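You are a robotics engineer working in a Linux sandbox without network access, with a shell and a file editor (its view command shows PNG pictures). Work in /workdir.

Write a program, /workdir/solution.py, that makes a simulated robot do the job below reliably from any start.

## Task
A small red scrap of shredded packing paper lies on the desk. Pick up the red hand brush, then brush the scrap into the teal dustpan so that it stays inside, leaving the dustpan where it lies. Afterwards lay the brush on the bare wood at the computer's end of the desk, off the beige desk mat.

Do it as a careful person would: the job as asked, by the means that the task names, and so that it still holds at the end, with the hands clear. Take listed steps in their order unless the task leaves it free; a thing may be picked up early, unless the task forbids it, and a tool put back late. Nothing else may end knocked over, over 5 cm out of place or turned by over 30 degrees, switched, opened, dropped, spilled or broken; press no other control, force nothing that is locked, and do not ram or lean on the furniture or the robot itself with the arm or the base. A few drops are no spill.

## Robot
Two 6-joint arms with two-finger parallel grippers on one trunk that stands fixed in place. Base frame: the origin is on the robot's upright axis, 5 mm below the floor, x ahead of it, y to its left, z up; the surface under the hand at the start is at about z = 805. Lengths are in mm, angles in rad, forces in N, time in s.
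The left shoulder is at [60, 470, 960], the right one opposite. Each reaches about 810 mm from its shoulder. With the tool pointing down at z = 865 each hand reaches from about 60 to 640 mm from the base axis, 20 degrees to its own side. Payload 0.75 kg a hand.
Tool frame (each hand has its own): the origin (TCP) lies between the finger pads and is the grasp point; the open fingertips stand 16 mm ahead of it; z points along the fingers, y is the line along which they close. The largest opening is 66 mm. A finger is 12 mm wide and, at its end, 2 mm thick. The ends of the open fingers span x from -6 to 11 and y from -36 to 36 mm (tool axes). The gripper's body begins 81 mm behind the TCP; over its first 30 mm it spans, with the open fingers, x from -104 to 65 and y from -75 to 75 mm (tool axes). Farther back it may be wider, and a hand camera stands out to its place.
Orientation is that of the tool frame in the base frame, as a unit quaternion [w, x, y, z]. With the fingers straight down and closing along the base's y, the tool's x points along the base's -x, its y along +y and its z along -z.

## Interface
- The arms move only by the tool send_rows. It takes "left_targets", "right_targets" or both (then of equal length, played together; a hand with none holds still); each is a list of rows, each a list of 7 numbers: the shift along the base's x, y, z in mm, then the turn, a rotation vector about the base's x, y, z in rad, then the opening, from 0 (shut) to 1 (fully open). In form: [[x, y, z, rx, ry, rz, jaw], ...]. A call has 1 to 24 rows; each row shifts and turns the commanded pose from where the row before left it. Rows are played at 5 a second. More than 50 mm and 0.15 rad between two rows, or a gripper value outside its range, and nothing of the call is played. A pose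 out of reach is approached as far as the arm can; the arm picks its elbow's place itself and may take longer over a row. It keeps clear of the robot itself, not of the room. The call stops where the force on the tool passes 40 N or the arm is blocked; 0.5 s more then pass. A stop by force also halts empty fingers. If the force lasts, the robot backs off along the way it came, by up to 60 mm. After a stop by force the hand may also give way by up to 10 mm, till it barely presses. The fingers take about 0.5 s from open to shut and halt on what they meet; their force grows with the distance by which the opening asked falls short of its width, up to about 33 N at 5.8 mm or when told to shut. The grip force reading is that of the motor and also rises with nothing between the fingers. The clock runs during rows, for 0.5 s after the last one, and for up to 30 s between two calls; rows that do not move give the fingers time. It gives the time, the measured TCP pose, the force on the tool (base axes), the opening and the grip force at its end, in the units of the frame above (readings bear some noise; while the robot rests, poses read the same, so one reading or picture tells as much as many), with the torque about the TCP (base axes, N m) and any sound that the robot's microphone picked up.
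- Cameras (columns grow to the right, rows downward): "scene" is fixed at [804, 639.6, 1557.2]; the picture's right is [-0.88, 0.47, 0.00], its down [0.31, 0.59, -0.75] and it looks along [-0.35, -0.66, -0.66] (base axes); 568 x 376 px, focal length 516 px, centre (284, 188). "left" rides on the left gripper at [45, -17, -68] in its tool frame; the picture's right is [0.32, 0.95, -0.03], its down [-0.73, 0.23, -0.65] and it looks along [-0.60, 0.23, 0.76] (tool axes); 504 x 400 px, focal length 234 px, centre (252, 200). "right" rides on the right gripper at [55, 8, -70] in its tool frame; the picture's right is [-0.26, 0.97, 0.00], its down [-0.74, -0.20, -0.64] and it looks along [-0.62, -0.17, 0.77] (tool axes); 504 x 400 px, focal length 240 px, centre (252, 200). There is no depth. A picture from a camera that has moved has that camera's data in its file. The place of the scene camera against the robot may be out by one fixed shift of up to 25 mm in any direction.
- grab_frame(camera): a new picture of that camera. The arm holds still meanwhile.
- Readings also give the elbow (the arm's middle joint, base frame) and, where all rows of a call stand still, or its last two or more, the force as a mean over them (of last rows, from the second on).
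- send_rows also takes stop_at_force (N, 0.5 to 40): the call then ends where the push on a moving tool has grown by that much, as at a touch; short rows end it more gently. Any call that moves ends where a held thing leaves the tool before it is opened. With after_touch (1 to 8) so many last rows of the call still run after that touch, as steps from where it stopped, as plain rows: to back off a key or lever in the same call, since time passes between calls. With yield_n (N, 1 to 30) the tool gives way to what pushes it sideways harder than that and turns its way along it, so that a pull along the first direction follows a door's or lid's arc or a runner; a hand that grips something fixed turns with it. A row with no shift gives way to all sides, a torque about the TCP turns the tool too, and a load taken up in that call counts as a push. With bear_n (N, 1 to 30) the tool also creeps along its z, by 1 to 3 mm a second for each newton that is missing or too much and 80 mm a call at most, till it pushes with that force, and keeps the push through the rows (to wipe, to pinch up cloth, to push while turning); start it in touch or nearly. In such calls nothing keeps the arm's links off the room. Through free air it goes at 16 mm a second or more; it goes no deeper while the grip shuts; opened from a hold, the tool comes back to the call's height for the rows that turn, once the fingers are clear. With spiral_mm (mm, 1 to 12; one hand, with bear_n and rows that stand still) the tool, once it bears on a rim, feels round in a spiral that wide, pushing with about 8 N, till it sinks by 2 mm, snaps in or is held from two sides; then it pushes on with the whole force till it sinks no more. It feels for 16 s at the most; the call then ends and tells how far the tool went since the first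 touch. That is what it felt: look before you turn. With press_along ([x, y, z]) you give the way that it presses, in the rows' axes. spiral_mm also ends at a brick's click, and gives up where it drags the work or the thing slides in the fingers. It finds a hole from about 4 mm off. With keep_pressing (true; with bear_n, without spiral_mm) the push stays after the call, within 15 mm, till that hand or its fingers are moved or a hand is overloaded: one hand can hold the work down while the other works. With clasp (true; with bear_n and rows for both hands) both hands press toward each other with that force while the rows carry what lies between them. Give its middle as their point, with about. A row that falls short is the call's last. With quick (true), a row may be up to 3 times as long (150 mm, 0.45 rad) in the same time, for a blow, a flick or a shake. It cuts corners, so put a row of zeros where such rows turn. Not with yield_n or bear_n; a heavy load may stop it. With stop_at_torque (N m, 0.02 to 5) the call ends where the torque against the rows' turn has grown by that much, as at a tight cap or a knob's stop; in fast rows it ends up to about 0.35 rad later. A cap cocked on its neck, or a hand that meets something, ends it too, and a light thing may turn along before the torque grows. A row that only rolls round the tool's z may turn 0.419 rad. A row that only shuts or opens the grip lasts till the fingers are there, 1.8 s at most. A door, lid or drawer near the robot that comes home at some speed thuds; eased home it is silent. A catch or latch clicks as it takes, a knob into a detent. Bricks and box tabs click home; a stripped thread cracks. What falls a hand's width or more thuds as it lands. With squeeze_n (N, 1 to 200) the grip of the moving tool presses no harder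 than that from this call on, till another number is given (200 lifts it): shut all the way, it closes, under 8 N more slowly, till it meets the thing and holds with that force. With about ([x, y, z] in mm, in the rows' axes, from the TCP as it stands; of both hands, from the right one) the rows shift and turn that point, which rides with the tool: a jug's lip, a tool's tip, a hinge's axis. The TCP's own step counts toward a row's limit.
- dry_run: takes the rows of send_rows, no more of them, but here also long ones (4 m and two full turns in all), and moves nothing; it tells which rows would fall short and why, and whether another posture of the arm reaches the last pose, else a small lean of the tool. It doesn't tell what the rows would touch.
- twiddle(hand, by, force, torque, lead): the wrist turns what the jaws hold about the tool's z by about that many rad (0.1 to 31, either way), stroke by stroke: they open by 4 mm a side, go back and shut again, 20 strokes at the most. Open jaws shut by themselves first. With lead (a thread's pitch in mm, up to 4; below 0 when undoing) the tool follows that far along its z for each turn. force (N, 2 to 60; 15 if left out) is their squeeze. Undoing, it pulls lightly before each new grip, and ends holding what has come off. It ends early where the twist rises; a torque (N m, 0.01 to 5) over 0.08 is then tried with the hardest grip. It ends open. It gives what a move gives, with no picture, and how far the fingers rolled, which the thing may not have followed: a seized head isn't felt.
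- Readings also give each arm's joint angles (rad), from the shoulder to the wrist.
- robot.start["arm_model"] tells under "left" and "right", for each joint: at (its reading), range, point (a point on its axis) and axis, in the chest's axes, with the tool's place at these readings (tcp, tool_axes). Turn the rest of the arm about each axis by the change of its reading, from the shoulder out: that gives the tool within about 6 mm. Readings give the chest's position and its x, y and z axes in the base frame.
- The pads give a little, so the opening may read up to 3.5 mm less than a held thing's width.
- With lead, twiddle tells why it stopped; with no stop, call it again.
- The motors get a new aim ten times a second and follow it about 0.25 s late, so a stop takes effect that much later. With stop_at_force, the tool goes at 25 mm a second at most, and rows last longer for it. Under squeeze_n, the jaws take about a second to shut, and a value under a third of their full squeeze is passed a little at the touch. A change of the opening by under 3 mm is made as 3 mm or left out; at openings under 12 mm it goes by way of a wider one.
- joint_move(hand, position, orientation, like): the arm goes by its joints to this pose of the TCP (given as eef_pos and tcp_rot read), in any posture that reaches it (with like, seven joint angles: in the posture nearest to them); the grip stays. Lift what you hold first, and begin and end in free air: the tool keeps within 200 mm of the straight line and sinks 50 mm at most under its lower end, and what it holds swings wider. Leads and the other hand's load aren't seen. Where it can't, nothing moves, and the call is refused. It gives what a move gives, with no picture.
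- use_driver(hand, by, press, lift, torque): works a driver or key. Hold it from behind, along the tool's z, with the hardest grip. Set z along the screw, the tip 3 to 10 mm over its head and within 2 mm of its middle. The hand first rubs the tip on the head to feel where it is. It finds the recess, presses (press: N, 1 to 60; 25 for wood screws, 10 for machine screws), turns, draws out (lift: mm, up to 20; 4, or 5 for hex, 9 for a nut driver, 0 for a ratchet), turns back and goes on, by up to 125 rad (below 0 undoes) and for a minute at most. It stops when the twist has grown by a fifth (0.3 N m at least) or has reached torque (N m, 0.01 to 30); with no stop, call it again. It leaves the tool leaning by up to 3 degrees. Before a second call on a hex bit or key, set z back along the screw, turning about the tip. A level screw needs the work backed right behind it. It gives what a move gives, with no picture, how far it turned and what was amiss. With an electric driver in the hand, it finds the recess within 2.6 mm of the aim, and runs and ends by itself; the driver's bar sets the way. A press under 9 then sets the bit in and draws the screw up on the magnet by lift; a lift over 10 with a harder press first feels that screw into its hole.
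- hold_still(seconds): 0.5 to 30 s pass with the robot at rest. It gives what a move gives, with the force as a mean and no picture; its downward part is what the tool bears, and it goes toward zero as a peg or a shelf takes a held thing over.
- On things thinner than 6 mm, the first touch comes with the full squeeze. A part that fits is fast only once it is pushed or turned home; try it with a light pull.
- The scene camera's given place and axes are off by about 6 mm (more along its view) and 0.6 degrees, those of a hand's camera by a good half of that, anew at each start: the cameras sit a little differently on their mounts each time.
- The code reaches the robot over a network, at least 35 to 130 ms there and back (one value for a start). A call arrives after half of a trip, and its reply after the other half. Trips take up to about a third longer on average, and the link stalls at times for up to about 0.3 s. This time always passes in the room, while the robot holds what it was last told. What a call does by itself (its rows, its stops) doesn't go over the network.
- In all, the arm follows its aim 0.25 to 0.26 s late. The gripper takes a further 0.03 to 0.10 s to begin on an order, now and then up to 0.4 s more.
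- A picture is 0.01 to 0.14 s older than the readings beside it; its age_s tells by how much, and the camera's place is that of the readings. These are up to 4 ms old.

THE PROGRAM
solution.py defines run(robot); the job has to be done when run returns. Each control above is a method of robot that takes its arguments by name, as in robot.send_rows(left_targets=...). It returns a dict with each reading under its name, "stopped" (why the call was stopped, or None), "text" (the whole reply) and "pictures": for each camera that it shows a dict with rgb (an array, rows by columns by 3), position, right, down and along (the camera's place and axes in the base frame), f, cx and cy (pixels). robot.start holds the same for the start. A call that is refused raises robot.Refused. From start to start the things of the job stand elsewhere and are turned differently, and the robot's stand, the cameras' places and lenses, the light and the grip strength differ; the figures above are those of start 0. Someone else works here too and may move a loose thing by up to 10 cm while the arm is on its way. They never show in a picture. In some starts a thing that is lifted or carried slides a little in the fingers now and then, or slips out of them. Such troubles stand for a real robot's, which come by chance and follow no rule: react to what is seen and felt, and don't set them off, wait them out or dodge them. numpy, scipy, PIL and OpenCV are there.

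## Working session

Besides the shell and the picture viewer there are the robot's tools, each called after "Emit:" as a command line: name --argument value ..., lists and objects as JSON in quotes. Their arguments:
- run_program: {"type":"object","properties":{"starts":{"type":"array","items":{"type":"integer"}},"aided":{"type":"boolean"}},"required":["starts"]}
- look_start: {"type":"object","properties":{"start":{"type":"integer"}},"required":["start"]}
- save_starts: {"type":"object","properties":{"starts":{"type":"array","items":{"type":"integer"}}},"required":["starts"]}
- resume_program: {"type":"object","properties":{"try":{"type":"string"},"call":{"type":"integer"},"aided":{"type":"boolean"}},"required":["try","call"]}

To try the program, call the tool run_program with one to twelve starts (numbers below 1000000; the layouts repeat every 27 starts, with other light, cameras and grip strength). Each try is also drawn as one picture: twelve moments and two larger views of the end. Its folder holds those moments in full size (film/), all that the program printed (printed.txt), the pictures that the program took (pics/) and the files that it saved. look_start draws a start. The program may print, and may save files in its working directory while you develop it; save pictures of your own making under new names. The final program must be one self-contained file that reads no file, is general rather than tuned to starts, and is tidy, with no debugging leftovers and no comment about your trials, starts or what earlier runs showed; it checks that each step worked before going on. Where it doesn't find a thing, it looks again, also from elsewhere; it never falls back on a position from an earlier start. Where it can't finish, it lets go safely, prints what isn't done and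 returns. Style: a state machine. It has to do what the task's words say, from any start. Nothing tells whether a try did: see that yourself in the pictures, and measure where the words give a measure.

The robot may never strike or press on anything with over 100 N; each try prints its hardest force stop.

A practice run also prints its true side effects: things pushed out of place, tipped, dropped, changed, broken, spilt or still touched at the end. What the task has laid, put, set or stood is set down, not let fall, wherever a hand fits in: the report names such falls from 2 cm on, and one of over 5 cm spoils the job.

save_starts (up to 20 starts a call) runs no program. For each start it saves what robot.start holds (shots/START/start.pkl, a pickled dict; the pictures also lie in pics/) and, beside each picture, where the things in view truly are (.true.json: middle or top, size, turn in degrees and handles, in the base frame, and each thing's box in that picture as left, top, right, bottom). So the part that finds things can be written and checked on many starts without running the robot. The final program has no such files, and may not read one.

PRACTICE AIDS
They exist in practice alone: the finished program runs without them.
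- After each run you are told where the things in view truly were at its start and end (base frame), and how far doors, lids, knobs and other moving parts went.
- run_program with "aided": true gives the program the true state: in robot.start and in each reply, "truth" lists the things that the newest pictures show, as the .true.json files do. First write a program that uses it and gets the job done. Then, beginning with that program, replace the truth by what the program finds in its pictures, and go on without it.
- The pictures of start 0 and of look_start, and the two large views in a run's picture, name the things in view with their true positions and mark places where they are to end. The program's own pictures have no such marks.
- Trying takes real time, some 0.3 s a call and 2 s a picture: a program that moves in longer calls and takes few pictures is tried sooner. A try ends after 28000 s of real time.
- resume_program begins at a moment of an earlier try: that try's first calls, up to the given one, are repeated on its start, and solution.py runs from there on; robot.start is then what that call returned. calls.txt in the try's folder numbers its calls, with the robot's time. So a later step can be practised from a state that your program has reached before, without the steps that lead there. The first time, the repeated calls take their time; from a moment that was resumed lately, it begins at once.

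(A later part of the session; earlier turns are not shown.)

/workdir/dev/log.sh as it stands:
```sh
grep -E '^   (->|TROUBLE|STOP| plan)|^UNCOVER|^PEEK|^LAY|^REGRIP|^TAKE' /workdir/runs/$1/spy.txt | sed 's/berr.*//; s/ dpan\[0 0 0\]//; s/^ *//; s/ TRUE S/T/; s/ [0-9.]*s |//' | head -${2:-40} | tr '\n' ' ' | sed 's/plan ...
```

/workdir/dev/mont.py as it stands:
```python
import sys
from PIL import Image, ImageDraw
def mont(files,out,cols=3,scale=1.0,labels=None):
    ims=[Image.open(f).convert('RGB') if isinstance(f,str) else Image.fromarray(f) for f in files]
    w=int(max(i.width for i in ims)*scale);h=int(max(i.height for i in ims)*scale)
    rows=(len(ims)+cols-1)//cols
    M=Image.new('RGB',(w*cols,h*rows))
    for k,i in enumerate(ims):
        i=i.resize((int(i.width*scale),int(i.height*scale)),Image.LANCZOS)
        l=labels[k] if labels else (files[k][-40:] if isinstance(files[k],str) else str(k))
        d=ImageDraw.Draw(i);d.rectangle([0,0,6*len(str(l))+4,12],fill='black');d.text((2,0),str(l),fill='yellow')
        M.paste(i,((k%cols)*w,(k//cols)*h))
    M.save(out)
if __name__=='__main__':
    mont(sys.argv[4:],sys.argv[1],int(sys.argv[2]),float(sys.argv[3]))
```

Emit:
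run_program --starts '[407,408,418,421,424,428,429,430]' --aided true

```text
start 407: the program ran to its end; ended at 350 s after 136 calls; force stops 0; side effects: none; picture: runs/059_start407/film.png
truly, at the start (base frame, mm): hand brush middle [471.0, 200.0, 837.0], turned -90.0 degrees; paper shred middle [333.0, -1.0, 796.0], turned 36.0 degrees; dustpan top [574.0, -95.0, 800.0], turned -1.0 degrees; standing desk right end top [559.0, -61.0, 795.0], turned -90.0 degrees; dustpan middle [536.0, -94.0, 827.0], turned -1.0 degrees; computer glass door middle [552.0, -450.0, 920.0], turned to 0.0 degrees (shut 0.0, open 100.0); mouse middle [623.0, 320.0, 818.0], turned -102.0 degrees
truly, at the end (base frame, mm): hand brush middle [549.0, 90.0, 834.0], turned 0.0 degrees; paper shred middle [591.0, -139.0, 800.0], turned 10.0 degrees; dustpan top [573.0, -95.0, 800.0], turned -1.0 degrees; standing desk right end top [559.0, -61.0, 795.0], turned -90.0 degrees; dustpan middle [535.0, -94.0, 827.0], turned -1.0 degrees; mouse middle [623.0, 320.0, 818.0], turned -102.0 degrees; mini radio tuning dial middle [860.0, 133.0, 1006.0], turned to 0.0 degrees (shut 0.0, open 270.0); mini radio power button middle [868.0, 122.0, 972.0], slid to -0.0 (shut 0.0, open 2.0); computer glass door middle [552.0, -450.0, 920.0], turned to 0.0 degrees (shut 0.0, open 100.0); toadstool figure middle [896.0, 156.0, 1094.0], turned -70.0 degrees; keycap box middle [902.0, -47.0, 849.0], turned -91.0 degrees; mini radio middle [901.0, 156.0, 991.0], turned -90.0 degrees; monitor power button middle [849.0, 237.0, 1007.0], slid to -0.0 (shut 0.0, open 2.0)
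truly, parts that move: computer glass door turns from 0 (shut) to 100 (open) degrees: 0 at the start, 0 to 0 on the way, 0 at the end; desk keyboard second shift key slides from 0 (shut) to 4 (open) mm: -0 at the start, -0 to -0 on the way, -0 at the end; desk keyboard enter key slides from 0 (shut) to 4 (open) mm: -0 at the start, -0 to -0 on the way, -0 at the end; desk keyboard backslash key slides from 0 (shut) to 4 (open) mm: -0 at the start, -0 to -0 on the way, -0 at the end; monitor power button slides from 0 (shut) to 2 (open) mm: -0 at the start, -0 to -0 on the way, -0 at the end; desk keyboard backspace key slides from 0 (shut) to 4 (open) mm: -0 at the start, -0 to -0 on the way, -0 at the end; desk keyboard close-bracket key slides from 0 (shut) to 4 (open) mm: -0 at the start, -0 to -0 on the way, -0 at the end; mini radio tuning dial turns from 0 (shut) to 270 (open) degrees: 0 at the start, 0 to 0 on the way, 0 at the end
strokes 8 troubles 0 t 349.9 wall 1116 cpu 122
   -> S[116 43]  TRUE S[115 44 a11 t0] dpan[-1 0 0] berr[1 -1 z1 y-0.2]

start 408: the program ran to its end; ended at 113 s after 61 calls; force stops 0; side effects: none; picture: runs/059_start408/film.png
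truly, at the start (base frame, mm): hand brush middle [458.0, 174.0, 845.0], turned -91.0 degrees; paper shred middle [339.0, -84.0, 804.0], turned -8.0 degrees; dustpan top [609.0, -170.0, 808.0], turned -5.0 degrees; computer glass door middle [531.0, -477.0, 928.0], turned to 0.0 degrees (shut 0.0, open 100.0); desk sitting height button middle [274.0, -186.0, 740.0], slid to -0.0 (shut 0.0, open 2.0); desk down button middle [274.0, -157.0, 740.0], slid to -0.0 (shut 0.0, open 2.0); dustpan middle [571.0, -167.0, 835.0], turned -5.0 degrees; desk up button middle [275.0, -128.0, 740.0], slid to -0.0 (shut 0.0, open 2.0)
truly, at the end (base frame, mm): hand brush middle [537.0, 41.0, 842.0], turned 0.0 degrees; paper shred middle [448.0, -134.0, 805.0], turned -5.0 degrees; dustpan top [609.0, -172.0, 808.0], turned -4.0 degrees; standing desk right end top [543.0, -88.0, 803.0], turned -91.0 degrees; dustpan middle [571.0, -169.0, 835.0], turned -4.0 degrees; computer glass door middle [531.0, -477.0, 928.0], turned to 0.0 degrees (shut 0.0, open 100.0); mouse middle [612.0, 292.0, 826.0], turned -103.0 degrees; mouse scroll wheel middle [639.0, 279.0, 833.0], turned to -0.0 degrees (shut 0.0, open 360.0); keycap box middle [875.0, -78.0, 857.0], turned -93.0 degrees; mini radio tuning dial middle [847.0, 102.0, 1014.0], turned to 0.0 degrees (shut 0.0, open 270.0); mini radio power button middle [854.0, 91.0, 980.0], slid to -0.0 (shut 0.0, open 2.0); monitor power button middle [837.0, 206.0, 1015.0], slid to -0.0 (shut 0.0, open 2.0)
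truly, parts that move: computer glass door turns from 0 (shut) to 100 (open) degrees: 0 at the start, 0 to 0 on the way, 0 at the end; desk sitting height button slides from 0 (shut) to 2 (open) mm: -0 at the start, -0 to -0 on the way, -0 at the end; desk down button slides from 0 (shut) to 2 (open) mm: -0 at the start, -0 to -0 on the way, -0 at the end; desk up button slides from 0 (shut) to 2 (open) mm: -0 at the start, -0 to -0 on the way, -0 at the end; mouse scroll wheel turns from 0 (shut) to 360 (open) degrees: 0 at the start, 0 to 0 on the way, -0 at the end; desk keyboard second alt key slides from 0 (shut) to 4 (open) mm: -0 at the start, -0 to -0 on the way, -0 at the end; desk keyboard comma key slides from 0 (shut) to 4 (open) mm: -0 at the start, -0 to -0 on the way, -0 at the end; desk keyboard second control key slides from 0 (shut) to 4 (open) mm: -0 at the start, -0 to -0 on the way, -0 at the end
The scrap lies where the brush cannot safely get at it.
Not done: the scrap is not in the dustpan.
strokes 2 troubles 0 t 112.7 wall 332 cpu 32
   -> S[297 -25]  TRUE S[297 -26 a179 t0] dpan[0 -2 1] berr[1 1 z-1 y0.9] gap 39/40

start 418: the program ran to its end; ended at 261 s after 131 calls; force stops 0; side effects: none; picture: runs/059_start418/film.png
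truly, at the start (base frame, mm): hand brush middle [449.0, 126.0, 832.0], turned -95.0 degrees; paper shred middle [325.0, -43.0, 792.0], turned -66.0 degrees; dustpan top [543.0, -228.0, 795.0], turned -10.0 degrees; standing desk right end top [517.0, -142.0, 790.0], turned -95.0 degrees; computer glass door middle [481.0, -529.0, 916.0], turned to 0.0 degrees (shut 0.0, open 100.0); dustpan middle [506.0, -221.0, 822.0], turned -10.0 degrees; desk sitting height button middle [243.0, -222.0, 727.0], slid to -0.0 (shut 0.0, open 2.0); desk up button middle [247.0, -164.0, 727.0], slid to -0.0 (shut 0.0, open 2.0); desk down button middle [245.0, -193.0, 727.0], slid to -0.0 (shut 0.0, open 2.0); mouse middle [610.0, 233.0, 813.0], turned -107.0 degrees; mouse scroll wheel middle [637.0, 218.0, 820.0], turned to 0.0 degrees (shut 0.0, open 360.0)
truly, at the end (base frame, mm): hand brush middle [508.0, -10.0, 830.0], turned -4.0 degrees; paper shred middle [506.0, -323.0, 796.0], turned 122.0 degrees; dustpan top [548.0, -220.0, 796.0], turned -8.0 degrees; standing desk right end top [517.0, -142.0, 791.0], turned -95.0 degrees; dustpan middle [510.0, -215.0, 823.0], turned -8.0 degrees; computer glass door middle [481.0, -529.0, 916.0], turned to 0.0 degrees (shut 0.0, open 100.0); mouse middle [610.0, 233.0, 814.0], turned -107.0 degrees; mouse scroll wheel middle [637.0, 218.0, 821.0], turned to -0.0 degrees (shut 0.0, open 360.0); mini radio tuning dial middle [833.0, 29.0, 1002.0], turned to 0.0 degrees (shut 0.0, open 270.0); mini radio power button middle [840.0, 17.0, 968.0], slid to -0.0 (shut 0.0, open 2.0)
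truly, parts that move: computer glass door turns from 0 (shut) to 100 (open) degrees: 0 at the start, 0 to 0 on the way, 0 at the end; desk sitting height button slides from 0 (shut) to 2 (open) mm: -0 at the start, -0 to -0 on the way, -0 at the end; desk up button slides from 0 (shut) to 2 (open) mm: -0 at the start, -0 to -0 on the way, -0 at the end; desk down button slides from 0 (shut) to 2 (open) mm: -0 at the start, -0 to -0 on the way, -0 at the end; mouse scroll wheel turns from 0 (shut) to 360 (open) degrees: 0 at the start, 0 to 0 on the way, -0 at the end; desk keyboard enter key slides from 0 (shut) to 4 (open) mm: -0 at the start, -0 to -0 on the way, -0 at the end; desk keyboard backslash key slides from 0 (shut) to 4 (open) mm: -0 at the start, -0 to -0 on the way, -0 at the end; desk keyboard backspace key slides from 0 (shut) to 4 (open) mm: -0 at the start, -0 to -0 on the way, -0 at the end
The scrap lies where the brush cannot safely get at it.
Not done: the scrap is not in the dustpan.
strokes 6 troubles 0 t 260.6 wall 814 cpu 62
   -> S[163 107]  TRUE S[160 108 a130 t0] dpan[4 6 2] berr[1 0 z2 y-0.2] gap 75/75

start 421: the program ran to its end; ended at 217 s after 113 calls; force stops 0; side effects: none; picture: runs/059_start421/film.png
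truly, at the start (base frame, mm): hand brush middle [416.0, 133.0, 847.0], turned -93.0 degrees; paper shred middle [329.0, 21.0, 807.0], turned 57.0 degrees; dustpan top [541.0, -218.0, 811.0], turned 0.0 degrees; mouse middle [573.0, 246.0, 829.0], turned -105.0 degrees; dustpan middle [503.0, -218.0, 837.0], turned 0.0 degrees; computer glass door middle [469.0, -520.0, 931.0], turned to 0.0 degrees (shut 0.0, open 100.0); desk keyboard second control key middle [571.0, 393.0, 835.0], slid to -0.0 (shut 0.0, open 4.0); desk keyboard second shift key middle [590.0, 407.0, 835.0], slid to -0.0 (shut 0.0, open 4.0)
truly, at the end (base frame, mm): hand brush middle [477.0, -16.0, 845.0], turned 0.0 degrees; paper shred middle [566.0, -275.0, 813.0], turned -67.0 degrees; dustpan top [539.0, -218.0, 811.0], turned 1.0 degrees; standing desk right end top [493.0, -132.0, 806.0], turned -93.0 degrees; dustpan middle [502.0, -218.0, 838.0], turned 1.0 degrees; mini radio tuning dial middle [802.0, 49.0, 1017.0], turned to 0.0 degrees (shut 0.0, open 270.0); mini radio power button middle [810.0, 38.0, 983.0], slid to -0.0 (shut 0.0, open 2.0); keycap box middle [830.0, -138.0, 860.0], turned -85.0 degrees; mouse middle [573.0, 246.0, 829.0], turned -105.0 degrees; computer glass door middle [469.0, -520.0, 931.0], turned to 0.0 degrees (shut 0.0, open 100.0); mini radio middle [843.0, 71.0, 1002.0], turned -93.0 degrees; toadstool figure middle [838.0, 71.0, 1106.0], turned -73.0 degrees; monitor power button middle [796.0, 154.0, 1018.0], slid to -0.0 (shut 0.0, open 2.0)
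truly, parts that move: computer glass door turns from 0 (shut) to 100 (open) degrees: 0 at the start, 0 to 0 on the way, 0 at the end; desk keyboard second control key slides from 0 (shut) to 4 (open) mm: -0 at the start, -0 to -0 on the way, -0 at the end; desk keyboard second shift key slides from 0 (shut) to 4 (open) mm: -0 at the start, -0 to -0 on the way, -0 at the end; monitor power button slides from 0 (shut) to 2 (open) mm: -0 at the start, -0 to -0 on the way, -0 at the end; desk keyboard menu key slides from 0 (shut) to 4 (open) mm: -0 at the start, -0 to -0 on the way, -0 at the end; desk keyboard function key slides from 0 (shut) to 4 (open) mm: -0 at the start, -0 to -0 on the way, -0 at the end; mini radio tuning dial turns from 0 (shut) to 270 (open) degrees: 0 at the start, 0 to 0 on the way, 0 at the end; mini radio power button slides from 0 (shut) to 2 (open) mm: -0 at the start, -0 to -0 on the way, -0 at the end
strokes 4 troubles 0 t 216.6 wall 634 cpu 51
   -> S[108 55]  TRUE S[109 58 a112 t90] dpan[-1 0 1] berr[0 -1 z0 y0.2] gap 69/70

start 424: the program ran to its end; ended at 268 s after 114 calls; force stops 0; side effects: none; picture: runs/059_start424/film.png
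truly, at the start (base frame, mm): hand brush middle [418.0, 144.0, 839.0], turned -95.0 degrees; dustpan top [494.0, -204.0, 802.0], turned -2.0 degrees; standing desk right end top [485.0, -124.0, 797.0], turned -95.0 degrees; dustpan middle [456.0, -203.0, 829.0], turned -2.0 degrees; computer glass door middle [447.0, -511.0, 922.0], turned to 0.0 degrees (shut 0.0, open 100.0); mouse middle [580.0, 251.0, 820.0], turned -107.0 degrees
truly, at the end (base frame, mm): 
truly, parts that move: computer glass door turns from 0 (shut) to 100 (open) degrees: 0 at the start, 0 to 0 on the way, 0 at the end; desk keyboard second shift key slides from 0 (shut) to 4 (open) mm: -0 at the start, -0 to -0 on the way, -0 at the end; desk keyboard enter key slides from 0 (shut) to 4 (open) mm: -0 at the start, -0 to -0 on the way, -0 at the end; monitor power button slides from 0 (shut) to 2 (open) mm: -0 at the start, -0 to -0 on the way, -0 at the end; desk keyboard quote key slides from 0 (shut) to 4 (open) mm: -0 at the start, -0 to -0 on the way, -0 at the end; mini radio tuning dial turns from 0 (shut) to 270 (open) degrees: 0 at the start, 0 to 0 on the way, 0 at the end; desk keyboard open-bracket key slides from 0 (shut) to 4 (open) mm: -0 at the start, -0 to -0 on the way, -0 at the end; mouse scroll wheel turns from 0 (shut) to 360 (open) degrees: -0 at the start, -0 to -0 on the way, -0 at the end
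strokes 6 troubles 0 t 267.8 wall 829 cpu 95
   -> S[178 53]  TRUE S[179 53 a36 t0] dpan[0 1 0] berr[36 102 z-34 y77.5]

start 428: the program ran to its end; ended at 114 s after 53 calls; force stops 0; side effects: none; picture: runs/059_start428/film.png
truly, at the start (base frame, mm): hand brush middle [442.0, 166.0, 840.0], turned -93.0 degrees; paper shred middle [322.0, 22.0, 799.0], turned 75.0 degrees; dustpan top [546.0, -173.0, 803.0], turned -21.0 degrees; standing desk right end top [520.0, -98.0, 798.0], turned -93.0 degrees; desk down button middle [249.0, -159.0, 735.0], slid to -0.0 (shut 0.0, open 2.0); desk sitting height button middle [248.0, -188.0, 735.0], slid to -0.0 (shut 0.0, open 2.0); desk up button middle [251.0, -130.0, 735.0], slid to -0.0 (shut 0.0, open 2.0); desk standing height button middle [247.0, -217.0, 735.0], slid to -0.0 (shut 0.0, open 2.0); dustpan middle [511.0, -160.0, 830.0], turned -21.0 degrees; computer glass door middle [497.0, -487.0, 923.0], turned to 0.0 degrees (shut 0.0, open 100.0)
truly, at the end (base frame, mm): hand brush middle [515.0, 40.0, 837.0], turned -3.0 degrees; paper shred middle [502.0, 19.0, 800.0], turned 98.0 degrees; dustpan top [546.0, -173.0, 803.0], turned -21.0 degrees; standing desk right end top [520.0, -98.0, 798.0], turned -93.0 degrees; dustpan middle [511.0, -160.0, 830.0], turned -21.0 degrees; mouse middle [599.0, 280.0, 821.0], turned -105.0 degrees; mini radio tuning dial middle [829.0, 83.0, 1009.0], turned to 0.0 degrees (shut 0.0, open 270.0); mini radio power button middle [836.0, 72.0, 975.0], slid to -0.0 (shut 0.0, open 2.0); keycap box middle [852.0, -105.0, 852.0], turned -100.0 degrees; toadstool figure middle [865.0, 105.0, 1098.0], turned -73.0 degrees; mini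 radio middle [870.0, 105.0, 994.0], turned -93.0 degrees; computer glass door middle [497.0, -487.0, 923.0], turned to 0.0 degrees (shut 0.0, open 100.0); monitor power button middle [822.0, 187.0, 1010.0], slid to -0.0 (shut 0.0, open 2.0)
truly, parts that move: desk down button slides from 0 (shut) to 2 (open) mm: -0 at the start, -0 to -0 on the way, -0 at the end; desk sitting height button slides from 0 (shut) to 2 (open) mm: -0 at the start, -0 to -0 on the way, -0 at the end; desk up button slides from 0 (shut) to 2 (open) mm: -0 at the start, -0 to -0 on the way, -0 at the end; desk standing height button slides from 0 (shut) to 2 (open) mm: -0 at the start, -0 to -0 on the way, -0 at the end; computer glass door turns from 0 (shut) to 100 (open) degrees: 0 at the start, 0 to 0 on the way, 0 at the end; desk keyboard second control key slides from 0 (shut) to 4 (open) mm: -0 at the start, -0 to -0 on the way, -0 at the end; desk keyboard second shift key slides from 0 (shut) to 4 (open) mm: -0 at the start, -0 to -0 on the way, -0 at the end; desk keyboard enter key slides from 0 (shut) to 4 (open) mm: -0 at the start, -0 to -0 on the way, -0 at the end
The scrap lies where the brush cannot safely get at it.
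Not done: the scrap is not in the dustpan.
strokes 1 troubles 0 t 113.1 wall 324 cpu 44
   -> S[243 -165]  TRUE S[244 -164 a119 t1] dpan[0 0 0] berr[0 0 z0 y-0.1] gap 53/53

start 429: the program ran to its end; ended at 291 s after 148 calls; force stops 0; side effects: dustpan was pushed out of place; picture: runs/059_start429/film.png
truly, at the start (base frame, mm): hand brush middle [450.0, 258.0, 838.0], turned -88.0 degrees; paper shred middle [407.0, 94.0, 797.0], turned -122.0 degrees; dustpan top [575.0, -52.0, 801.0], turned -2.0 degrees; standing desk right end top [550.0, 2.0, 796.0], turned -88.0 degrees; mouse middle [597.0, 385.0, 819.0], turned -100.0 degrees; desk down button middle [287.0, -83.0, 733.0], slid to -0.0 (shut 0.0, open 2.0); desk sitting height button middle [288.0, -112.0, 733.0], slid to -0.0 (shut 0.0, open 2.0); desk up button middle [285.0, -54.0, 733.0], slid to -0.0 (shut 0.0, open 2.0); desk standing height button middle [289.0, -141.0, 733.0], slid to -0.0 (shut 0.0, open 2.0); desk keyboard second control key middle [581.0, 531.0, 825.0], slid to -0.0 (shut 0.0, open 4.0); desk keyboard menu key middle [579.0, 555.0, 825.0], slid to -0.0 (shut 0.0, open 4.0); desk keyboard second shift key middle [599.0, 547.0, 825.0], slid to -0.0 (shut 0.0, open 4.0); dustpan middle [537.0, -51.0, 827.0], turned -2.0 degrees; desk keyboard enter key middle [618.0, 544.0, 825.0], slid to -0.0 (shut 0.0, open 4.0); desk keyboard backslash key middle [638.0, 538.0, 825.0], slid to -0.0 (shut 0.0, open 4.0); desk keyboard function key middle [578.0, 579.0, 825.0], slid to -0.0 (shut 0.0, open 4.0)
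truly, at the end (base frame, mm): hand brush middle [526.0, 132.0, 836.0], turned -2.0 degrees; paper shred middle [480.0, -85.0, 802.0], turned 18.0 degrees; dustpan top [483.0, -54.0, 802.0], turned -2.0 degrees; standing desk right end top [550.0, 2.0, 797.0], turned -88.0 degrees; dustpan middle [445.0, -53.0, 829.0], turned -2.0 degrees; mouse middle [597.0, 385.0, 820.0], turned -100.0 degrees; computer glass door middle [561.0, -388.0, 921.0], turned to 0.0 degrees (shut 0.0, open 100.0); mini radio tuning dial middle [843.0, 209.0, 1008.0], turned to 0.0 degrees (shut 0.0, open 270.0); mini radio power button middle [851.0, 199.0, 974.0], slid to -0.0 (shut 0.0, open 2.0); keycap box middle [877.0, 20.0, 851.0], turned -75.0 degrees
truly, parts that move: desk down button slides from 0 (shut) to 2 (open) mm: -0 at the start, -0 to -0 on the way, -0 at the end; desk sitting height button slides from 0 (shut) to 2 (open) mm: -0 at the start, -0 to -0 on the way, -0 at the end; desk up button slides from 0 (shut) to 2 (open) mm: -0 at the start, -0 to -0 on the way, -0 at the end; desk standing height button slides from 0 (shut) to 2 (open) mm: -0 at the start, -0 to -0 on the way, -0 at the end; desk keyboard second control key slides from 0 (shut) to 4 (open) mm: -0 at the start, -0 to -0 on the way, -0 at the end; desk keyboard menu key slides from 0 (shut) to 4 (open) mm: -0 at the start, -0 to -0 on the way, -0 at the end; desk keyboard second shift key slides from 0 (shut) to 4 (open) mm: -0 at the start, -0 to -0 on the way, -0 at the end; desk keyboard enter key slides from 0 (shut) to 4 (open) mm: -0 at the start, -0 to -0 on the way, -0 at the end
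strokes 7 troubles 0 t 290.5 wall 818 cpu 68
   -> S[135 30]  TRUE S[135 31 a20 t0] dpan[-92 -2 0] berr[1 1 z0 y0.5]

start 430: the program ran to its end; ended at 105 s after 60 calls; force stops 0; side effects: none; picture: runs/059_start430/film.png
truly, at the start (base frame, mm): hand brush middle [417.0, 163.0, 847.0], turned -90.0 degrees; paper shred middle [323.0, -169.0, 807.0], turned -1.0 degrees; dustpan top [587.0, -173.0, 810.0], turned 0.0 degrees; standing desk right end top [506.0, -98.0, 805.0], turned -90.0 degrees; mouse middle [570.0, 283.0, 828.0], turned -102.0 degrees; desk up button middle [238.0, -141.0, 742.0], slid to -0.0 (shut 0.0, open 2.0); desk down button middle [238.0, -170.0, 742.0], slid to -0.0 (shut 0.0, open 2.0); dustpan middle [549.0, -173.0, 837.0], turned 0.0 degrees; desk sitting height button middle [238.0, -199.0, 742.0], slid to -0.0 (shut 0.0, open 2.0); desk standing height button middle [238.0, -228.0, 742.0], slid to -0.0 (shut 0.0, open 2.0); computer glass door middle [498.0, -487.0, 930.0], turned to 0.0 degrees (shut 0.0, open 100.0)
truly, at the end (base frame, mm): 
truly, parts that move: desk up button slides from 0 (shut) to 2 (open) mm: -0 at the start, -0 to -0 on the way, -0 at the end; desk down button slides from 0 (shut) to 2 (open) mm: -0 at the start, -0 to -0 on the way, -0 at the end; desk sitting height button slides from 0 (shut) to 2 (open) mm: -0 at the start, -0 to -0 on the way, -0 at the end; desk standing height button slides from 0 (shut) to 2 (open) mm: -0 at the start, -0 to -0 on the way, -0 at the end; computer glass door turns from 0 (shut) to 100 (open) degrees: 0 at the start, 0 to 0 on the way, 0 at the end; desk keyboard second shift key slides from 0 (shut) to 4 (open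) mm: -0 at the start, -0 to -0 on the way, -0 at the end; desk keyboard enter key slides from 0 (shut) to 4 (open) mm: -0 at the start, -0 to -0 on the way, -0 at the end; desk keyboard close-bracket key slides from 0 (shut) to 4 (open) mm: -0 at the start, -0 to -0 on the way, -0 at the end
The scrap lies where the brush cannot safely get at it.
Not done: the scrap is not in the dustpan.
strokes 2 troubles 0 t 105.2 wall 301 cpu 23
   -> S[257 -24]  TRUE S[398 -4 a179 t0] dpan[0 0 0] berr[-267 -151 z-9 y37.2]
```

```bash
cd /workdir; for s in 408 418 428 429 430 424 407; do echo == $s; sh dev/log.sh 059_start$s; done
```

```text
== 408
-> S[410 -66] T[410 -62 a177 t0]  TAKE_HANDLE @21 t26 -> S[410 -65] T[410 -62 a177 t0]  
 plan 44.0 phi100/100 h-58 p6-6 r0 ->[300 -178] +5 -> S[299 -169] T[301 -167 a128 t0]  
 plan 170.2 phi0/0 h-94 p12-12 r14 ->[300 -24] +5 -> S[297 -25] T[297 -26 a179 t0] dpan[0 -2 1]  
 plan 156.8 phi88/88 h-17 p6-6 r81 ->[255 -178] +3 LAY_DOWN @46 t82 -> S[297 -25] T[297 -26 a179 t0] dpan[0 -2 1]  

== 418
-> S[381 -144] T[381 -144 a124 t0]  TAKE_HANDLE @19 t23 -> S[381 -146] T[381 -144 a124 t0]  
 plan 21.2 phi88/88 h-83 p4-4 r0 ->[255 -178] +4 -> S[249 -175] T[249 -174 a101 t0]  
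 plan 19.6 phi0/0 h-12 p12-12 r1 ->[-15 -160] +3 -> S[-21 -155] T[-20 -156 a86 t0]  
 plan 16.3 phi-22/-22 h-70 p12-12 r6 ->[-32 -66] +2 -> S[-37 -76] T[-37 -76 a30 t0]  
 plan 12.4 phi-88/-88 h-66 p2-14 r7 ->[38 -24] +1 -> S[-29 -43] T[-30 -43 a7 t0]  
 plan 11.2 phi-77/-77 h-44 p14-14 r4 ->[-15 -8] +1 -> S[-12 -12] T[-12 -13 a132 t0]  
 plan 6.5 phi-88/-88 h-69 p4-4 r5 ->[115 66] +0 -> S[162 107] T[161 108 a130 t0] dpan[1 5 2]  
 plan 94.6 phi88/88 h-67 p17-17 r87 ->[84 66] +0 LAY_DOWN @104 t208 -> S[163 107] T[160 108 a130 t0] dpan[4 6 2]  

== 428
-> S[412 -102] T[413 -102 a96 t0]  TAKE_HANDLE @19 t23 -> S[413 -104] T[413 -102 a96 t0]  
 plan 37.3 phi88/88 h-84 p10-10 r1 ->[255 -178] +4 -> S[247 -177] T[248 -177 a119 t0]  
 plan 170.4 phi-22/-22 h-108 p12-12 r41 ->[300 -24] +6 LAY_DOWN @37 t70 -> S[243 -165] T[244 -164 a119 t1]  

== 429
-> S[307 -142] T[306 -140 a60 t0]  TAKE_HANDLE @20 t23 -> S[307 -140] T[306 -140 a60 t0]  
 plan 10.6 phi88/88 h-53 p4-4 r0 ->[255 -178] +3 -> S[254 -183] T[254 -183 a87 t0]  
 plan 9.4 phi0/0 h-6 p12-12 r1 ->[-22 -160] +2 -> S[-22 -162] T[-21 -163 a85 t0]  
 plan 6.4 phi-15/-15 h-68 p12-12 r2 ->[-48 8] +1 -> S[-51 1] T[-51 1 a25 t0]  
 plan 3.2 phi-100/-100 h-66 p2-2 r2 ->[115 45] +0 -> S[-52 15] T[-54 14 a177 t0] dpan[-1 1 0]  
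 plan 4.7 phi-112/-88 h-66 p2-2 r3 ->[115 24] +0 -> S[22 33] T[24 35 a150 t10] dpan[-20 1 -1]  
 plan 2.0 phi-88/-88 h-87 p6-6 r1 ->[115 45] +0 -> S[25 34] T[26 35 a147 t10] dpan[-92 -2 0]  
 plan 1.3 phi-100/-100 h-88 p4-4 r0 ->[115 24] +0 -> S[136 31] T[136 30 a21 t0] dpan[-92 -2 0]  LAY_DOWN @123 t244 -> S[135 30] T[135 31 a20 t0] dpan[-92 -2 0]  

== 430
-> S[399 -4] T[398 -4 a179 t0]  TAKE_HANDLE @19 t21 -> S[398 -4] T[398 -4 a179 t0]  
 plan 85.9 phi88/88 h-36 p6-6 r1 ->[255 -178] +2 -> S[257 -174] T[398 -4 a179 t0]  
 plan 187.1 phi0/0 h-88 p12-12 r14 ->[255 -24] +1 -> S[256 -24] T[398 -4 a179 t0]  
 plan 165.5 phi88/88 h-78 p4-4 r80 ->[115 -45] +0 LAY_DOWN @45 t79 -> S[257 -24] T[398 -4 a179 t0]  

== 424
-> S[346 -46] T[347 -47 a139 t0]  TAKE_HANDLE @19 t22 -> S[346 -47] T[347 -47 a139 t0]  
 plan 16.2 phi100/100 h-79 p2-2 r3 ->[255 -84] +5 -> S[265 -77] T[260 -77 a102 t0]  
 plan 12.1 phi88/88 h-5 p10-10 r1 ->[255 -178] +4 -> S[261 -178] T[260 -77 a102 t0]  
 plan 10.2 phi0/0 h-5 p12-12 r1 ->[-32 -160] +3 -> S[161 -170] T[260 -77 a102 t0]  
 plan 9.7 phi8/8 h-16 p12-12 r2 ->[-32 -146] +2 -> S[-30 -145] T[260 -77 a102 t0]  
 plan 6.2 phi-15/-15 h-76 p12-12 r2 ->[-32 8] +1 -> S[-35 5] T[260 -77 a102 t0]  
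 plan 3.1 phi-100/-100 h-74 p4-4 r2 ->[115 24] +0 -> S[178 53] T[260 -77 a102 t0]  LAY_DOWN @88 t214 -> S[178 53] T[179 53 a36 t0] dpan[0 1 0]  

== 407
-> S[387 -84] T[376 -89 a37 t0]  TAKE_HANDLE @19 t22 -> S[377 -90] T[376 -89 a37 t0]  
 plan 11.9 phi100/100 h-65 p4-4 r1 ->[255 -178] +3 -> S[266 -175] T[265 -175 a27 t0]  
 plan 9.2 phi0/0 h-3 p12-12 r1 ->[-22 -160] +2 -> S[261 -169] T[259 -169 a18 t0]  
 plan 10.1 phi15/15 h-17 p12-12 r2 ->[-22 -160] +2 -> S[-15 -159] T[-13 -159 a73 t0]  
 plan 7.2 phi-8/-8 h-63 p12-12 r1 ->[-48 -66] +2 -> S[-48 -66] T[-48 -66 a29 t0]  
 plan 4.5 phi-88/-88 h-26 p10-10 r1 ->[-15 8] +1 -> S[-12 10] T[-12 9 a141 t0]  
 plan 2.6 phi-100/-100 h-74 p4-4 r1 ->[115 24] +0 -> S[28 35] T[28 33 a174 t10]  
 plan 2.2 phi-112/-88 h-49 p6-6 r1 ->[115 66] +0 -> S[27 33] T[28 33 a174 t10]  
 plan 2.2 phi-112/-88 h-60 p4-4 r1 ->[115 45] +0 -> S[120 42] T[115 43 a11 t0]  LAY_DOWN @114 t307 -> S[116 43] T[115 44 a11 t0] dpan[-1 0 0]  
```

```bash
cd /workdir; grep -n "plan 4.7" runs/059_start429/spy.txt; awk '/plan 3.2/{f=1} f{print}' runs/059_start429/spy.txt | cut -c1-170 | head -90
```

```text
78:    plan 4.7 6.6s | phi-112/-88 h-66 p2-2 r3 ->[115 24] +0
    plan 3.2 0.5s | phi-100/-100 h-66 p2-2 r2 ->[115 45] +0
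    drag 57 to -93 10 -67 2 22 err 0 -10 -1 -1 0
SWEEP @57 t116
    pic 58 r bp br(108 0.99 0.9) pa(236 0.96 1.1) sc[-49 9 L14 c0.44 d391]
    pic 61 r bp br(106 0.99 1.1) pa(183 0.81 5.5) sc[-50 11 L17 c0.46 d364]
    drag 63 to -94 12 -67 2 22 err 1 -5 -1 0 0
    drag 64 to -11 34 -67 2 22 err -1 14 1 2 1
    pic 65 r bp br(75 0.90 0.8) pa(233 0.96 0.8)
    drag 66 to 1 36 -67 2 22 err -3 11 1 2 1
    pic 67 r bp br(91 0.99 1.3) pa(233 0.95 0.4)
    drag 68 to 12 39 -67 2 22 err -3 9 0 2 0
    pic 69 r bp br(87 0.94 1.3) pa(229 0.91 0.3)
    drag 70 to 30 43 -67 2 22 err -2 3 0 2 0
    pic 71 r bp br(74 0.99 1.3) pa(223 0.89 0.2) sc[-53 15 L23 c0.49 d469]
    drag 72 to 95 60 -67 2 22 err 0 0 0 0 0
    pic 73 r bp br(84 0.89 1.5) pa(226 0.63 0.1) slid(86 0.91 0.9) sc[-52 15 L23 c0.50 d468]
WITHDRAW @73 t137
FIND_SCRAP @73 t137
   -> S[-52 15]  TRUE S[-54 14 a177 t0] dpan[-1 1 0] berr[0 1 z3 y-2.4] gap 72/69 grip[-252 -3 67 0 1] w21.6
APPROACH @73 t137
    plan 4.7 6.6s | phi-112/-88 h-66 p2-2 r3 ->[115 24] +0
    drag 75 to 70 -85 -75 50 0 err 23 -5 0 -6 -1
    drag 82 to 100 -185 -75 14 0 err 4 -7 -1 1 -1
    pic 85 r bp br(148 0.99 2.0) pa(212 0.99 1.5) sc[-52 16 L24 c0.43 d456]
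    drag 88 to -97 34 -67 2 22 err -4 -8 0 -2 0
SWEEP @88 t181
    pic 89 r bp br(110 0.90 2.4) pa(189 0.88 3.5) found-pa(189 0.88 2.3)
    drag 91 to -99 37 -67 2 22 err 0 -7 0 -2 0
    drag 92 to -3 42 -78 2 22 err -1 6 1 0 0
    pic 93 r bp br(163 0.99 2.8) pa(131 0.97 1.0)
    drag 94 to 10 42 -79 2 22 err -4 7 0 2 0
    pic 95 r bp br(164 0.99 1.4) pa(123 0.99 2.3)
WITHDRAW @95 t190
    pic 97 r bp br(111 0.95 1.4) pa(93 0.75 3.9) found-pa(102 0.89 1.1)
    drag 98 to -32 -10 -79 8 22 err 6 -11 -1 -1 0
FIND_SCRAP @98 t199
    pic 100 r bp br(136 0.97 2.5) pa(50 0.82 4.3) found-pa(80 0.99 2.1) sc[22 33 L23 c0.71 d324]
   -> S[22 33]  TRUE S[24 35 a150 t10] dpan[-20 1 -1] berr[-2 -2 z2 y0.5] gap 89/86 grip[-254 -2 68 0 1] w21.6
APPROACH @100 t200
    plan 2.0 0.6s | phi-88/-88 h-87 p6-6 r1 ->[115 45] +0
    drag 102 to -13 48 -87 6 22 err -2 -5 0 -1 0
SWEEP @102 t207
    pic 103 r bp br(131 0.99 2.0) pa(186 0.99 1.0)
    drag 105 to -13 48 -87 6 22 err 1 -6 0 -1 -1
    drag 106 to 106 64 -87 6 22 err -10 19 0 6 1
    pic 107 r bp br(158 0.93 1.8) pa(16 0.15 0.3) found-pa(65 0.90 0.2)
WITHDRAW @107 t214
    pic 109 r bp br(152 0.98 5.6) pa(119 0.68 1.5) slid(153 0.99 1.5)
    drag 110 to -12 10 -87 12 22 err 7 -9 -1 -1 0
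FIND_SCRAP @110 t221
    pic 111 r bp br(125 0.98 4.1) pa(70 0.64 2.9) found-pa(103 0.95 1.4) sc[25 34 L25 c0.66 d375]
   -> S[25 34]  TRUE S[26 35 a147 t10] dpan[-92 -2 0] berr[-1 -1 z2 y1.0] grip[-252 -2 67 1 3] w21.6
APPROACH @111 t221
    plan 1.3 0.6s | phi-100/-100 h-88 p4-4 r0 ->[115 24] +0
    drag 113 to -12 64 -88 -1 0 err 0 2 1 0 -1
SWEEP @113 t228
    pic 114 r bp br(158 1.00 3.8) pa(201 0.96 1.8) sc[33 34 L25 c0.61 d352]
    drag 116 to -4 65 -88 4 22 err 2 -2 0 -1 0
    drag 117 to 103 52 -88 4 22 err -5 7 0 2 0
    pic 118 r bp br(123 0.97 4.1) pa(142 0.48 3.9) found-pa(154 0.88 3.3)
WITHDRAW @118 t236
    pic 120 r bp br(122 0.72 1.2) pa(180 0.60 2.0)
    drag 121 to 75 7 -88 18 0 err 4 -5 0 -1 -1
FIND_SCRAP @121 t243
    pic 123 r bp br(139 0.97 2.2) pa(207 0.75 2.8) sc[136 31 L24 c0.74 d311]
   -> S[136 31]  TRUE S[136 30 a21 t0] dpan[-92 -2 0] berr[-3 -2 z-1 y1.7] grip[-253 -2 67 1 3] w21.6
LAY_DOWN @123 t244
    drag 125 to 70 -85 -85 50 0 err -2 5 1 0 0
    drag 129 to 82 -188 -85 14 0 err -3 -4 0 2 0
    pic 132 r bp br(109 0.97 1.4) pa(232 0.88 1.8) found-pa(228 0.88 1.2) sc[136 31 L25 c0.76 d287]
    drag 134 to -38 -195 0 3 0 err -5 7 0 1 3
    pic 136 r bp br(170 0.99 3.9) pa(275 0.99 1.1) sc[208 38 L26 c0.27 d322] sc[135 30 L25 c0.68 d328]
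    drag 137 to -40 -194 0 -2 0 err -2 -1 -1 2 1
INSPECT @143 t287
    pic 144 l bp br(203 0.94 1.4) pa(84 0.99 1.3)
    pic 146 l b br(214 0.96 1.1) pa(28 1.00 0.8)
    pic 148 r bp br(74 0.88 1.1) pa(313 0.98 1.1) found-br(75 0.89 0.5) sc[135 30 L25 c0.76 d297]
   -> S[135 30]  TRUE S[135 31 a20 t0] dpan[-92 -2 0] berr[1 1 z0 y0.5] 
```

```bash
cd /workdir
cd dev; ls; cat e28.py | head -30; ls -t e*.py | head -12; cat e41.py 2>/dev/null | head -60
```

```text
__pycache__
again.py
build.py
cal.py
camp.py
crops.pkl
crops.py
data
data.py
e1.py
e10.py
e11.py
e12.py
e13.py
e14.py
e15.py
e16.py
e17.py
e18.py
e19.py
e2.py
e20.py
e21.py
e22.py
e23.py
e24.py
e25.py
e26.py
e27.py
e28.py
e29.py
e3.py
e30.py
e31.py
e32.py
e33.py
e34.py
e35.py
e36.py
e37.py
e38.py
e39.py
e4.py
e40.py
e41.py
e42.py
e43.py
e44.py
e5.py
e6.py
e7.py
e8.py
e9.py
ed.py
ex.py
foot.pkl
good_050.py
hook.py
jerr.pkl
jerr2.pkl
kin.py
lag.py
lay.py
log.sh
m.png
m1.png
m2.png
mont.py
p1.py
p2.py
p3.py
p4.py
paths.py
pc.py
pics.py
pm.py
po.py
rake.py
rect.py
replay.py
res.py
rig.py
rl.py
shape.py
sn.py
spy.py
sub.py
sweep.py
truth.py
tw.py
vlib.py
wlib.py
xlib.py
ylib.py
zlib_.py
"true scrap, pan and brush tip after each left call: e28.py run first last"
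from rl import *
L=pickle.load(open(f'../runs/{sys.argv[1]}/log.pkl','rb'));T={};i=lambda v:' '.join('%d'%round(float(k)) for k in np.ravel(v));p0=None
for n,d in enumerate(L):
    d.setdefault("call",("",{}))
    t=things(d);T.update(t)
    if 'dustpan' not in T: continue
    P=T['dustpan'];p=np.r_[P['centre'][:2],P['yaw']];p0=p if p0 is None else p0
    if int(sys.argv[2])<=n<=int(sys.argv[3]) and 'left_targets' in d['call'][1]:
        o=p[:2]+171.5*direction(p[2]);R=direction([p[2]+180,p[2]+270]).T;s=T['paper shred'];B=T['hand brush'];w,x,y,z=d['left_tcp_rot'];lean=np.degrees(np.arcsin(Rotation.from_quat([x,y,z,w]).as_matrix()[2,1]))
        pit=np.degrees(np.arccos(min(1,np.cos(np.radians(B['tilt']))/np.cos(np.radians(lean)))));tip=B['centre']+attitude(B['yaw'],pit,lean)@[138,0,-39]
        print(n,'rows',len(d['call'][1]['left_targets']),'S',i([*(s['centre'][:2]-o)@R,(s['yaw']-p[2])%180,s['tilt']]),'' if 'paper shred' in t else 'old','pan',i([*(p[:2]-p0[:2])@R,wrap(p[2]-p0[2])]),'tip',i((tip[:2]-o)@R),'h/p/l',i([B['yaw'],pit,lean]))
e44.py
e10.py
e43.py
e42.py
e41.py
e40.py
e39.py
e38.py
e37.py
e36.py
e35.py
e34.py
from tw import *
for r in (401,402,403):
    s=r%27;w,S=world(s);p=Planner(w);T={}
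    for d in pickle.load(open(f'../runs/056_start{r}/log.pkl','rb')): T={**things(d),**T}
    b=T['keycap box'];c=np.array(b['centre'][:2]);e=direction([b['yaw'],b['yaw']+90])
    K=w.in_pan(np.array([c+x*b['size'][0]/2*e[0]+y*b['size'][1]/2*e[1] for x in(-1,1) for y in(-1,1)]));K=K[np.argsort(-K[:,0])[:2]]
    hs=np.arange(-110,0,1.);o=[]
    for v in(-90,-50,0,50,90):
        r=p.hand_risks(w.from_pan([-35,v])[None],np.c_[hs,hs*0+3,hs*0+22]).min(-1);o.append(round(hs[np.argmax(r<1.5)]-wrap(w['pan'][2]+90)))
    print(s,'pan',w['pan'].round(),'box',K.round().tolist(),np.round(b['size']),'angle to lip',o,'scrap',w.in_pan(S.place).round(),'end',w.end.room(w.lip()).round())
D=T['standing desk right end_top'];R=direction([D['yaw']+90,D['yaw']+180]).T
for k,v in T.items(): c=np.array(v.get('centre',v.get('top')))-D['top'];print(k,(c[:2]@R).round(),c[2].round(),np.round(v['size']),round(wrap(v['yaw']-D['yaw']-90)))
```

```bash
cd /workdir/dev; grep -l jerr *.py; for f in $(grep -l jerr *.py); do echo "# $f"; cat $f | cut -c1-260; done; cat rl.py
```

```text
e36.py
e37.py
e38.py
# e36.py
"joint errors against the commands"
from rl import *
import glob
def one(f):
    L=pickle.load(open(f,'rb'));r=Rb();r.start=L[0];A=Arm(r,'left');cmd=A.measured;q=A.joints;out=[]
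    for n,d in enumerate(L[1:],1):
        rows=d['call'][1].get('left_targets')
        if not rows: continue
        Q=[q]
        for row in rows: cmd=advance(cmd,np.array(row[:6]));q=A.inverse(cmd,q)[0];Q.append(q)
        A.read(d)
        if d['stopped'] or any('out of reach' in k for k in d): break
        out.append(dict(run=f[8:20],n=n,Q=np.array(Q),q=A.joints,raw=np.array(d['left_joint angles'])[A.JOINTS],held=10<A.width<26,F=np.r_[d['left_contact_force'],d['left_wrist_torque']]))
    return out
if __name__=='__main__':
    from multiprocessing import Pool
    D=Pool(2).map(one,sorted(glob.glob('../runs/05[345]*/log.pkl')));pickle.dump(D,open('jerr.pkl','wb'))
    np.set_printoptions(precision=2)
    for R in D:
        if R[0]['run'] in('054_start376',):
            for o in R[6:26]: print(o['n'],len(o['Q'])-1,o['q'],((o['q']-o['Q'][-1])*1e3).round().astype(int),((o['Q'][-1]-o['Q'][-2])*1e3).round().astype(int))
# e37.py
from rl import *
from truth import start
D=pickle.load(open('jerr.pkl','rb'));r=Rb();r.start=start(0);A=Arm(r,'left')
np.set_printoptions(precision=0)
def jac(q):
    links=A.links(q);pose=links[-1]@A.tool;axes=np.array([l[:3,:3]@a for l,a in zip(links,A.axes)]);pts=np.array([apply(l,p) for l,p in zip(links,A.points)])
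    return np.hstack([np.cross(axes,pose[:3,3]-pts),axes@pose[:3,:3]]).T,axes,pts,pose
allr=[]
for R in D:
    tr=np.zeros(6);X=[];Y=[];G=[];TR=[]
    for o in R:
        for a,b in zip(o['Q'][:-1],o['Q'][1:]): tr=np.clip(tr+(b-a)/A.PLAY,-1,1)
        J,axes,pts,pose=jac(o['q']);X.append(np.linalg.inv(J));Y.append(o['q']-o['Q'][-1]+A.PLAY*tr);TR.append(tr)
        G.append(np.cross(apply(pose,[0,0,-100])-pts,[0,0,-1])[:,:]*axes)
    X=np.array(X);Y=np.array(Y);c=np.linalg.lstsq(X.reshape(-1,6),Y.ravel(),rcond=None)[0];res=Y-X@c
    allr.append((res,np.array(G).sum(-1),np.array(TR),np.array([o['q'] for o in R]),X,Y))
    if len(allr)%3==0: print(R[0]['run'],len(R),c*[1,1,1,1e3,1e3,1e3],'joint-mean',(Y-Y.mean(0)).std(0)*1e3,'cart',np.sqrt((res**2).mean(0))*1e3)
pickle.dump(allr,open('jerr2.pkl','wb'))
# e38.py
from rl import *
from truth import start
import glob
D=pickle.load(open('jerr.pkl','rb'));R2=pickle.load(open('jerr2.pkl','rb'));r=Rb();r.start=start(0);A=Arm(r,'left')
np.set_printoptions(precision=0)
def fit(width,use):
    rows=[];Y=[];N=len(D)
    for k,(R,(res,G,TR,Q,X,y)) in enumerate(zip(D,R2)):
        tr=np.zeros(6)
        for o,g,x in zip(R,G,X):
            for a,b in zip(o['Q'][:-1],o['Q'][1:]): tr=np.clip(tr+(b-a)/width,-1,1)
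            m=np.zeros((6,6*N));m[:,6*k:6*k+6]=x;last=o['Q'][-1]-o['Q'][-2]
            f=dict(c=np.ones(6),t=tr,g=g/100,tg=tr*abs(g)/100,v=np.clip(last/0.05,-2,2))
            rows.append(np.hstack([np.diag(f[u]) for u in use]+[m]));Y.append(o['q']-o['Q'][-1])
    M=np.vstack(rows);Y=np.array(Y);c=np.linalg.lstsq(M,Y.ravel(),rcond=None)[0];res=Y-(M@c).reshape(-1,6)
    print(use,'rms',res.std(0)*1e3,*['%s %s'%(u,c[6*i:6*i+6]*1e3) for i,u in enumerate(use)]);C=c[6*len(use):].reshape(-1,6)*[1,1,1,1e3,1e3,1e3];print('   off',C.mean(0),C.std(0));return C
C=fit(A.PLAY,['t']);fit(A.PLAY,['t','c']);fit(A.PLAY,['t','g']);fit(A.PLAY,['t','g','tg']);C=fit(A.PLAY,['t','g','tg','c','v']);fit(A.PLAY*2,['t','g','tg','c','v'])
S=[]
for f in sorted(glob.glob('../runs/05[345]*/log.pkl'))[:6]:
    r.start=pickle.load(open(f,'rb'))[0];a=Arm(r,'left');print(turn_of(a.measured[:3,:3].T@DOWN)*1e3,C[len(S)]);S.append(0)
"replay logs"
import sys,pickle;sys.path.insert(0,'/workdir/dev')
import sweep
from sweep import *
from mont import mont
np.set_printoptions(precision=1,suppress=True,linewidth=200)
class Rb: pass
def things(d):
    tr=d.get('truth') or []
    if isinstance(tr,dict): tr=tr['things']
    return {t['name']+('_top' if 'top' in t else ''):t for t in tr}
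def load(run):
    L=pickle.load(open(f'/workdir/runs/{run}/log.pkl','rb'));st=int(run.split('start')[1])
    r=Rb();r.start=L[0];arms={h:Arm(r,h) for h in('left','right')};V=[];T={}
    for d in L:
        T.update(things(d))
        if 'left_eef_pos' in d: last=d
        pics={d['cam']:d['pic']} if 'pic' in d else d.get('pictures') or {}
        for c,p in pics.items():
            if c=='scene': continue
            for a in arms.values(): a.read(last)
            v=View(c,p,arms);v.T=dict(T);v.raw=p['rgb'];v.width=last['left_grip_width'];V.append(v)
    return arms,V
def true_pan(T):
    P=T['dustpan'];z=T['standing desk right end_top']['top'][2];return frame(attitude(P['yaw']+180),[*(P['centre'][:2]+171.5*direction(P['yaw'])),z])
def true_brush(T):
    B=T['hand brush'];return frame(attitude(B['yaw']),[*(B['centre'][:2]+138*direction(B['yaw'])),B['centre'][2]-39])
def draw(v,poses):
    im=cv2.resize(v.raw,None,fx=2,fy=2)
    for c,col in(('teal',(0,255,0)),('red',(255,255,0))):
        for p in v.outlines[c][0]: cv2.circle(im,tuple((p*2+.5).round().astype(int)),1,col,-1)
    for n,P in poses.items():
        for c,k in SHAPES[n]: cv2.polylines(im,[cv2.convexHull((v.project(apply(P,k))*2+.5).round().astype(np.int32))],True,(255,0,255),1)
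    return im
def errs(w,T,held=False):
    o=[]
    for n,f in(('pan',true_pan),('brush',true_brush)):
        if n in w.known and not(held and n=='brush'):
            d=difference(w.pose(n),f(T));o.append(np.r_[d[:3],np.degrees(d[5])].round(1))
    return o
def edge_errs(w,T):
    D=T['standing desk right end_top'];R=attitude(D['yaw']+90)[:2,:2];P=lambda x,y:np.array(D['top'][:2])+R@[x,y]
    sh=w.pose('pan')@np.linalg.inv(true_pan(T));P2=lambda x,y:apply(sh,[*P(x,y),D['top'][2]])
    return np.array([w.front.room(P2(-262,-100)),w.front.room(P2(-262,200)),w.mat.room(P2(-190,220)),w.mat.room(P2(200,220)),w.back.room(P2(250,-50)),w.back.room(P2(250,100))]).round()
```

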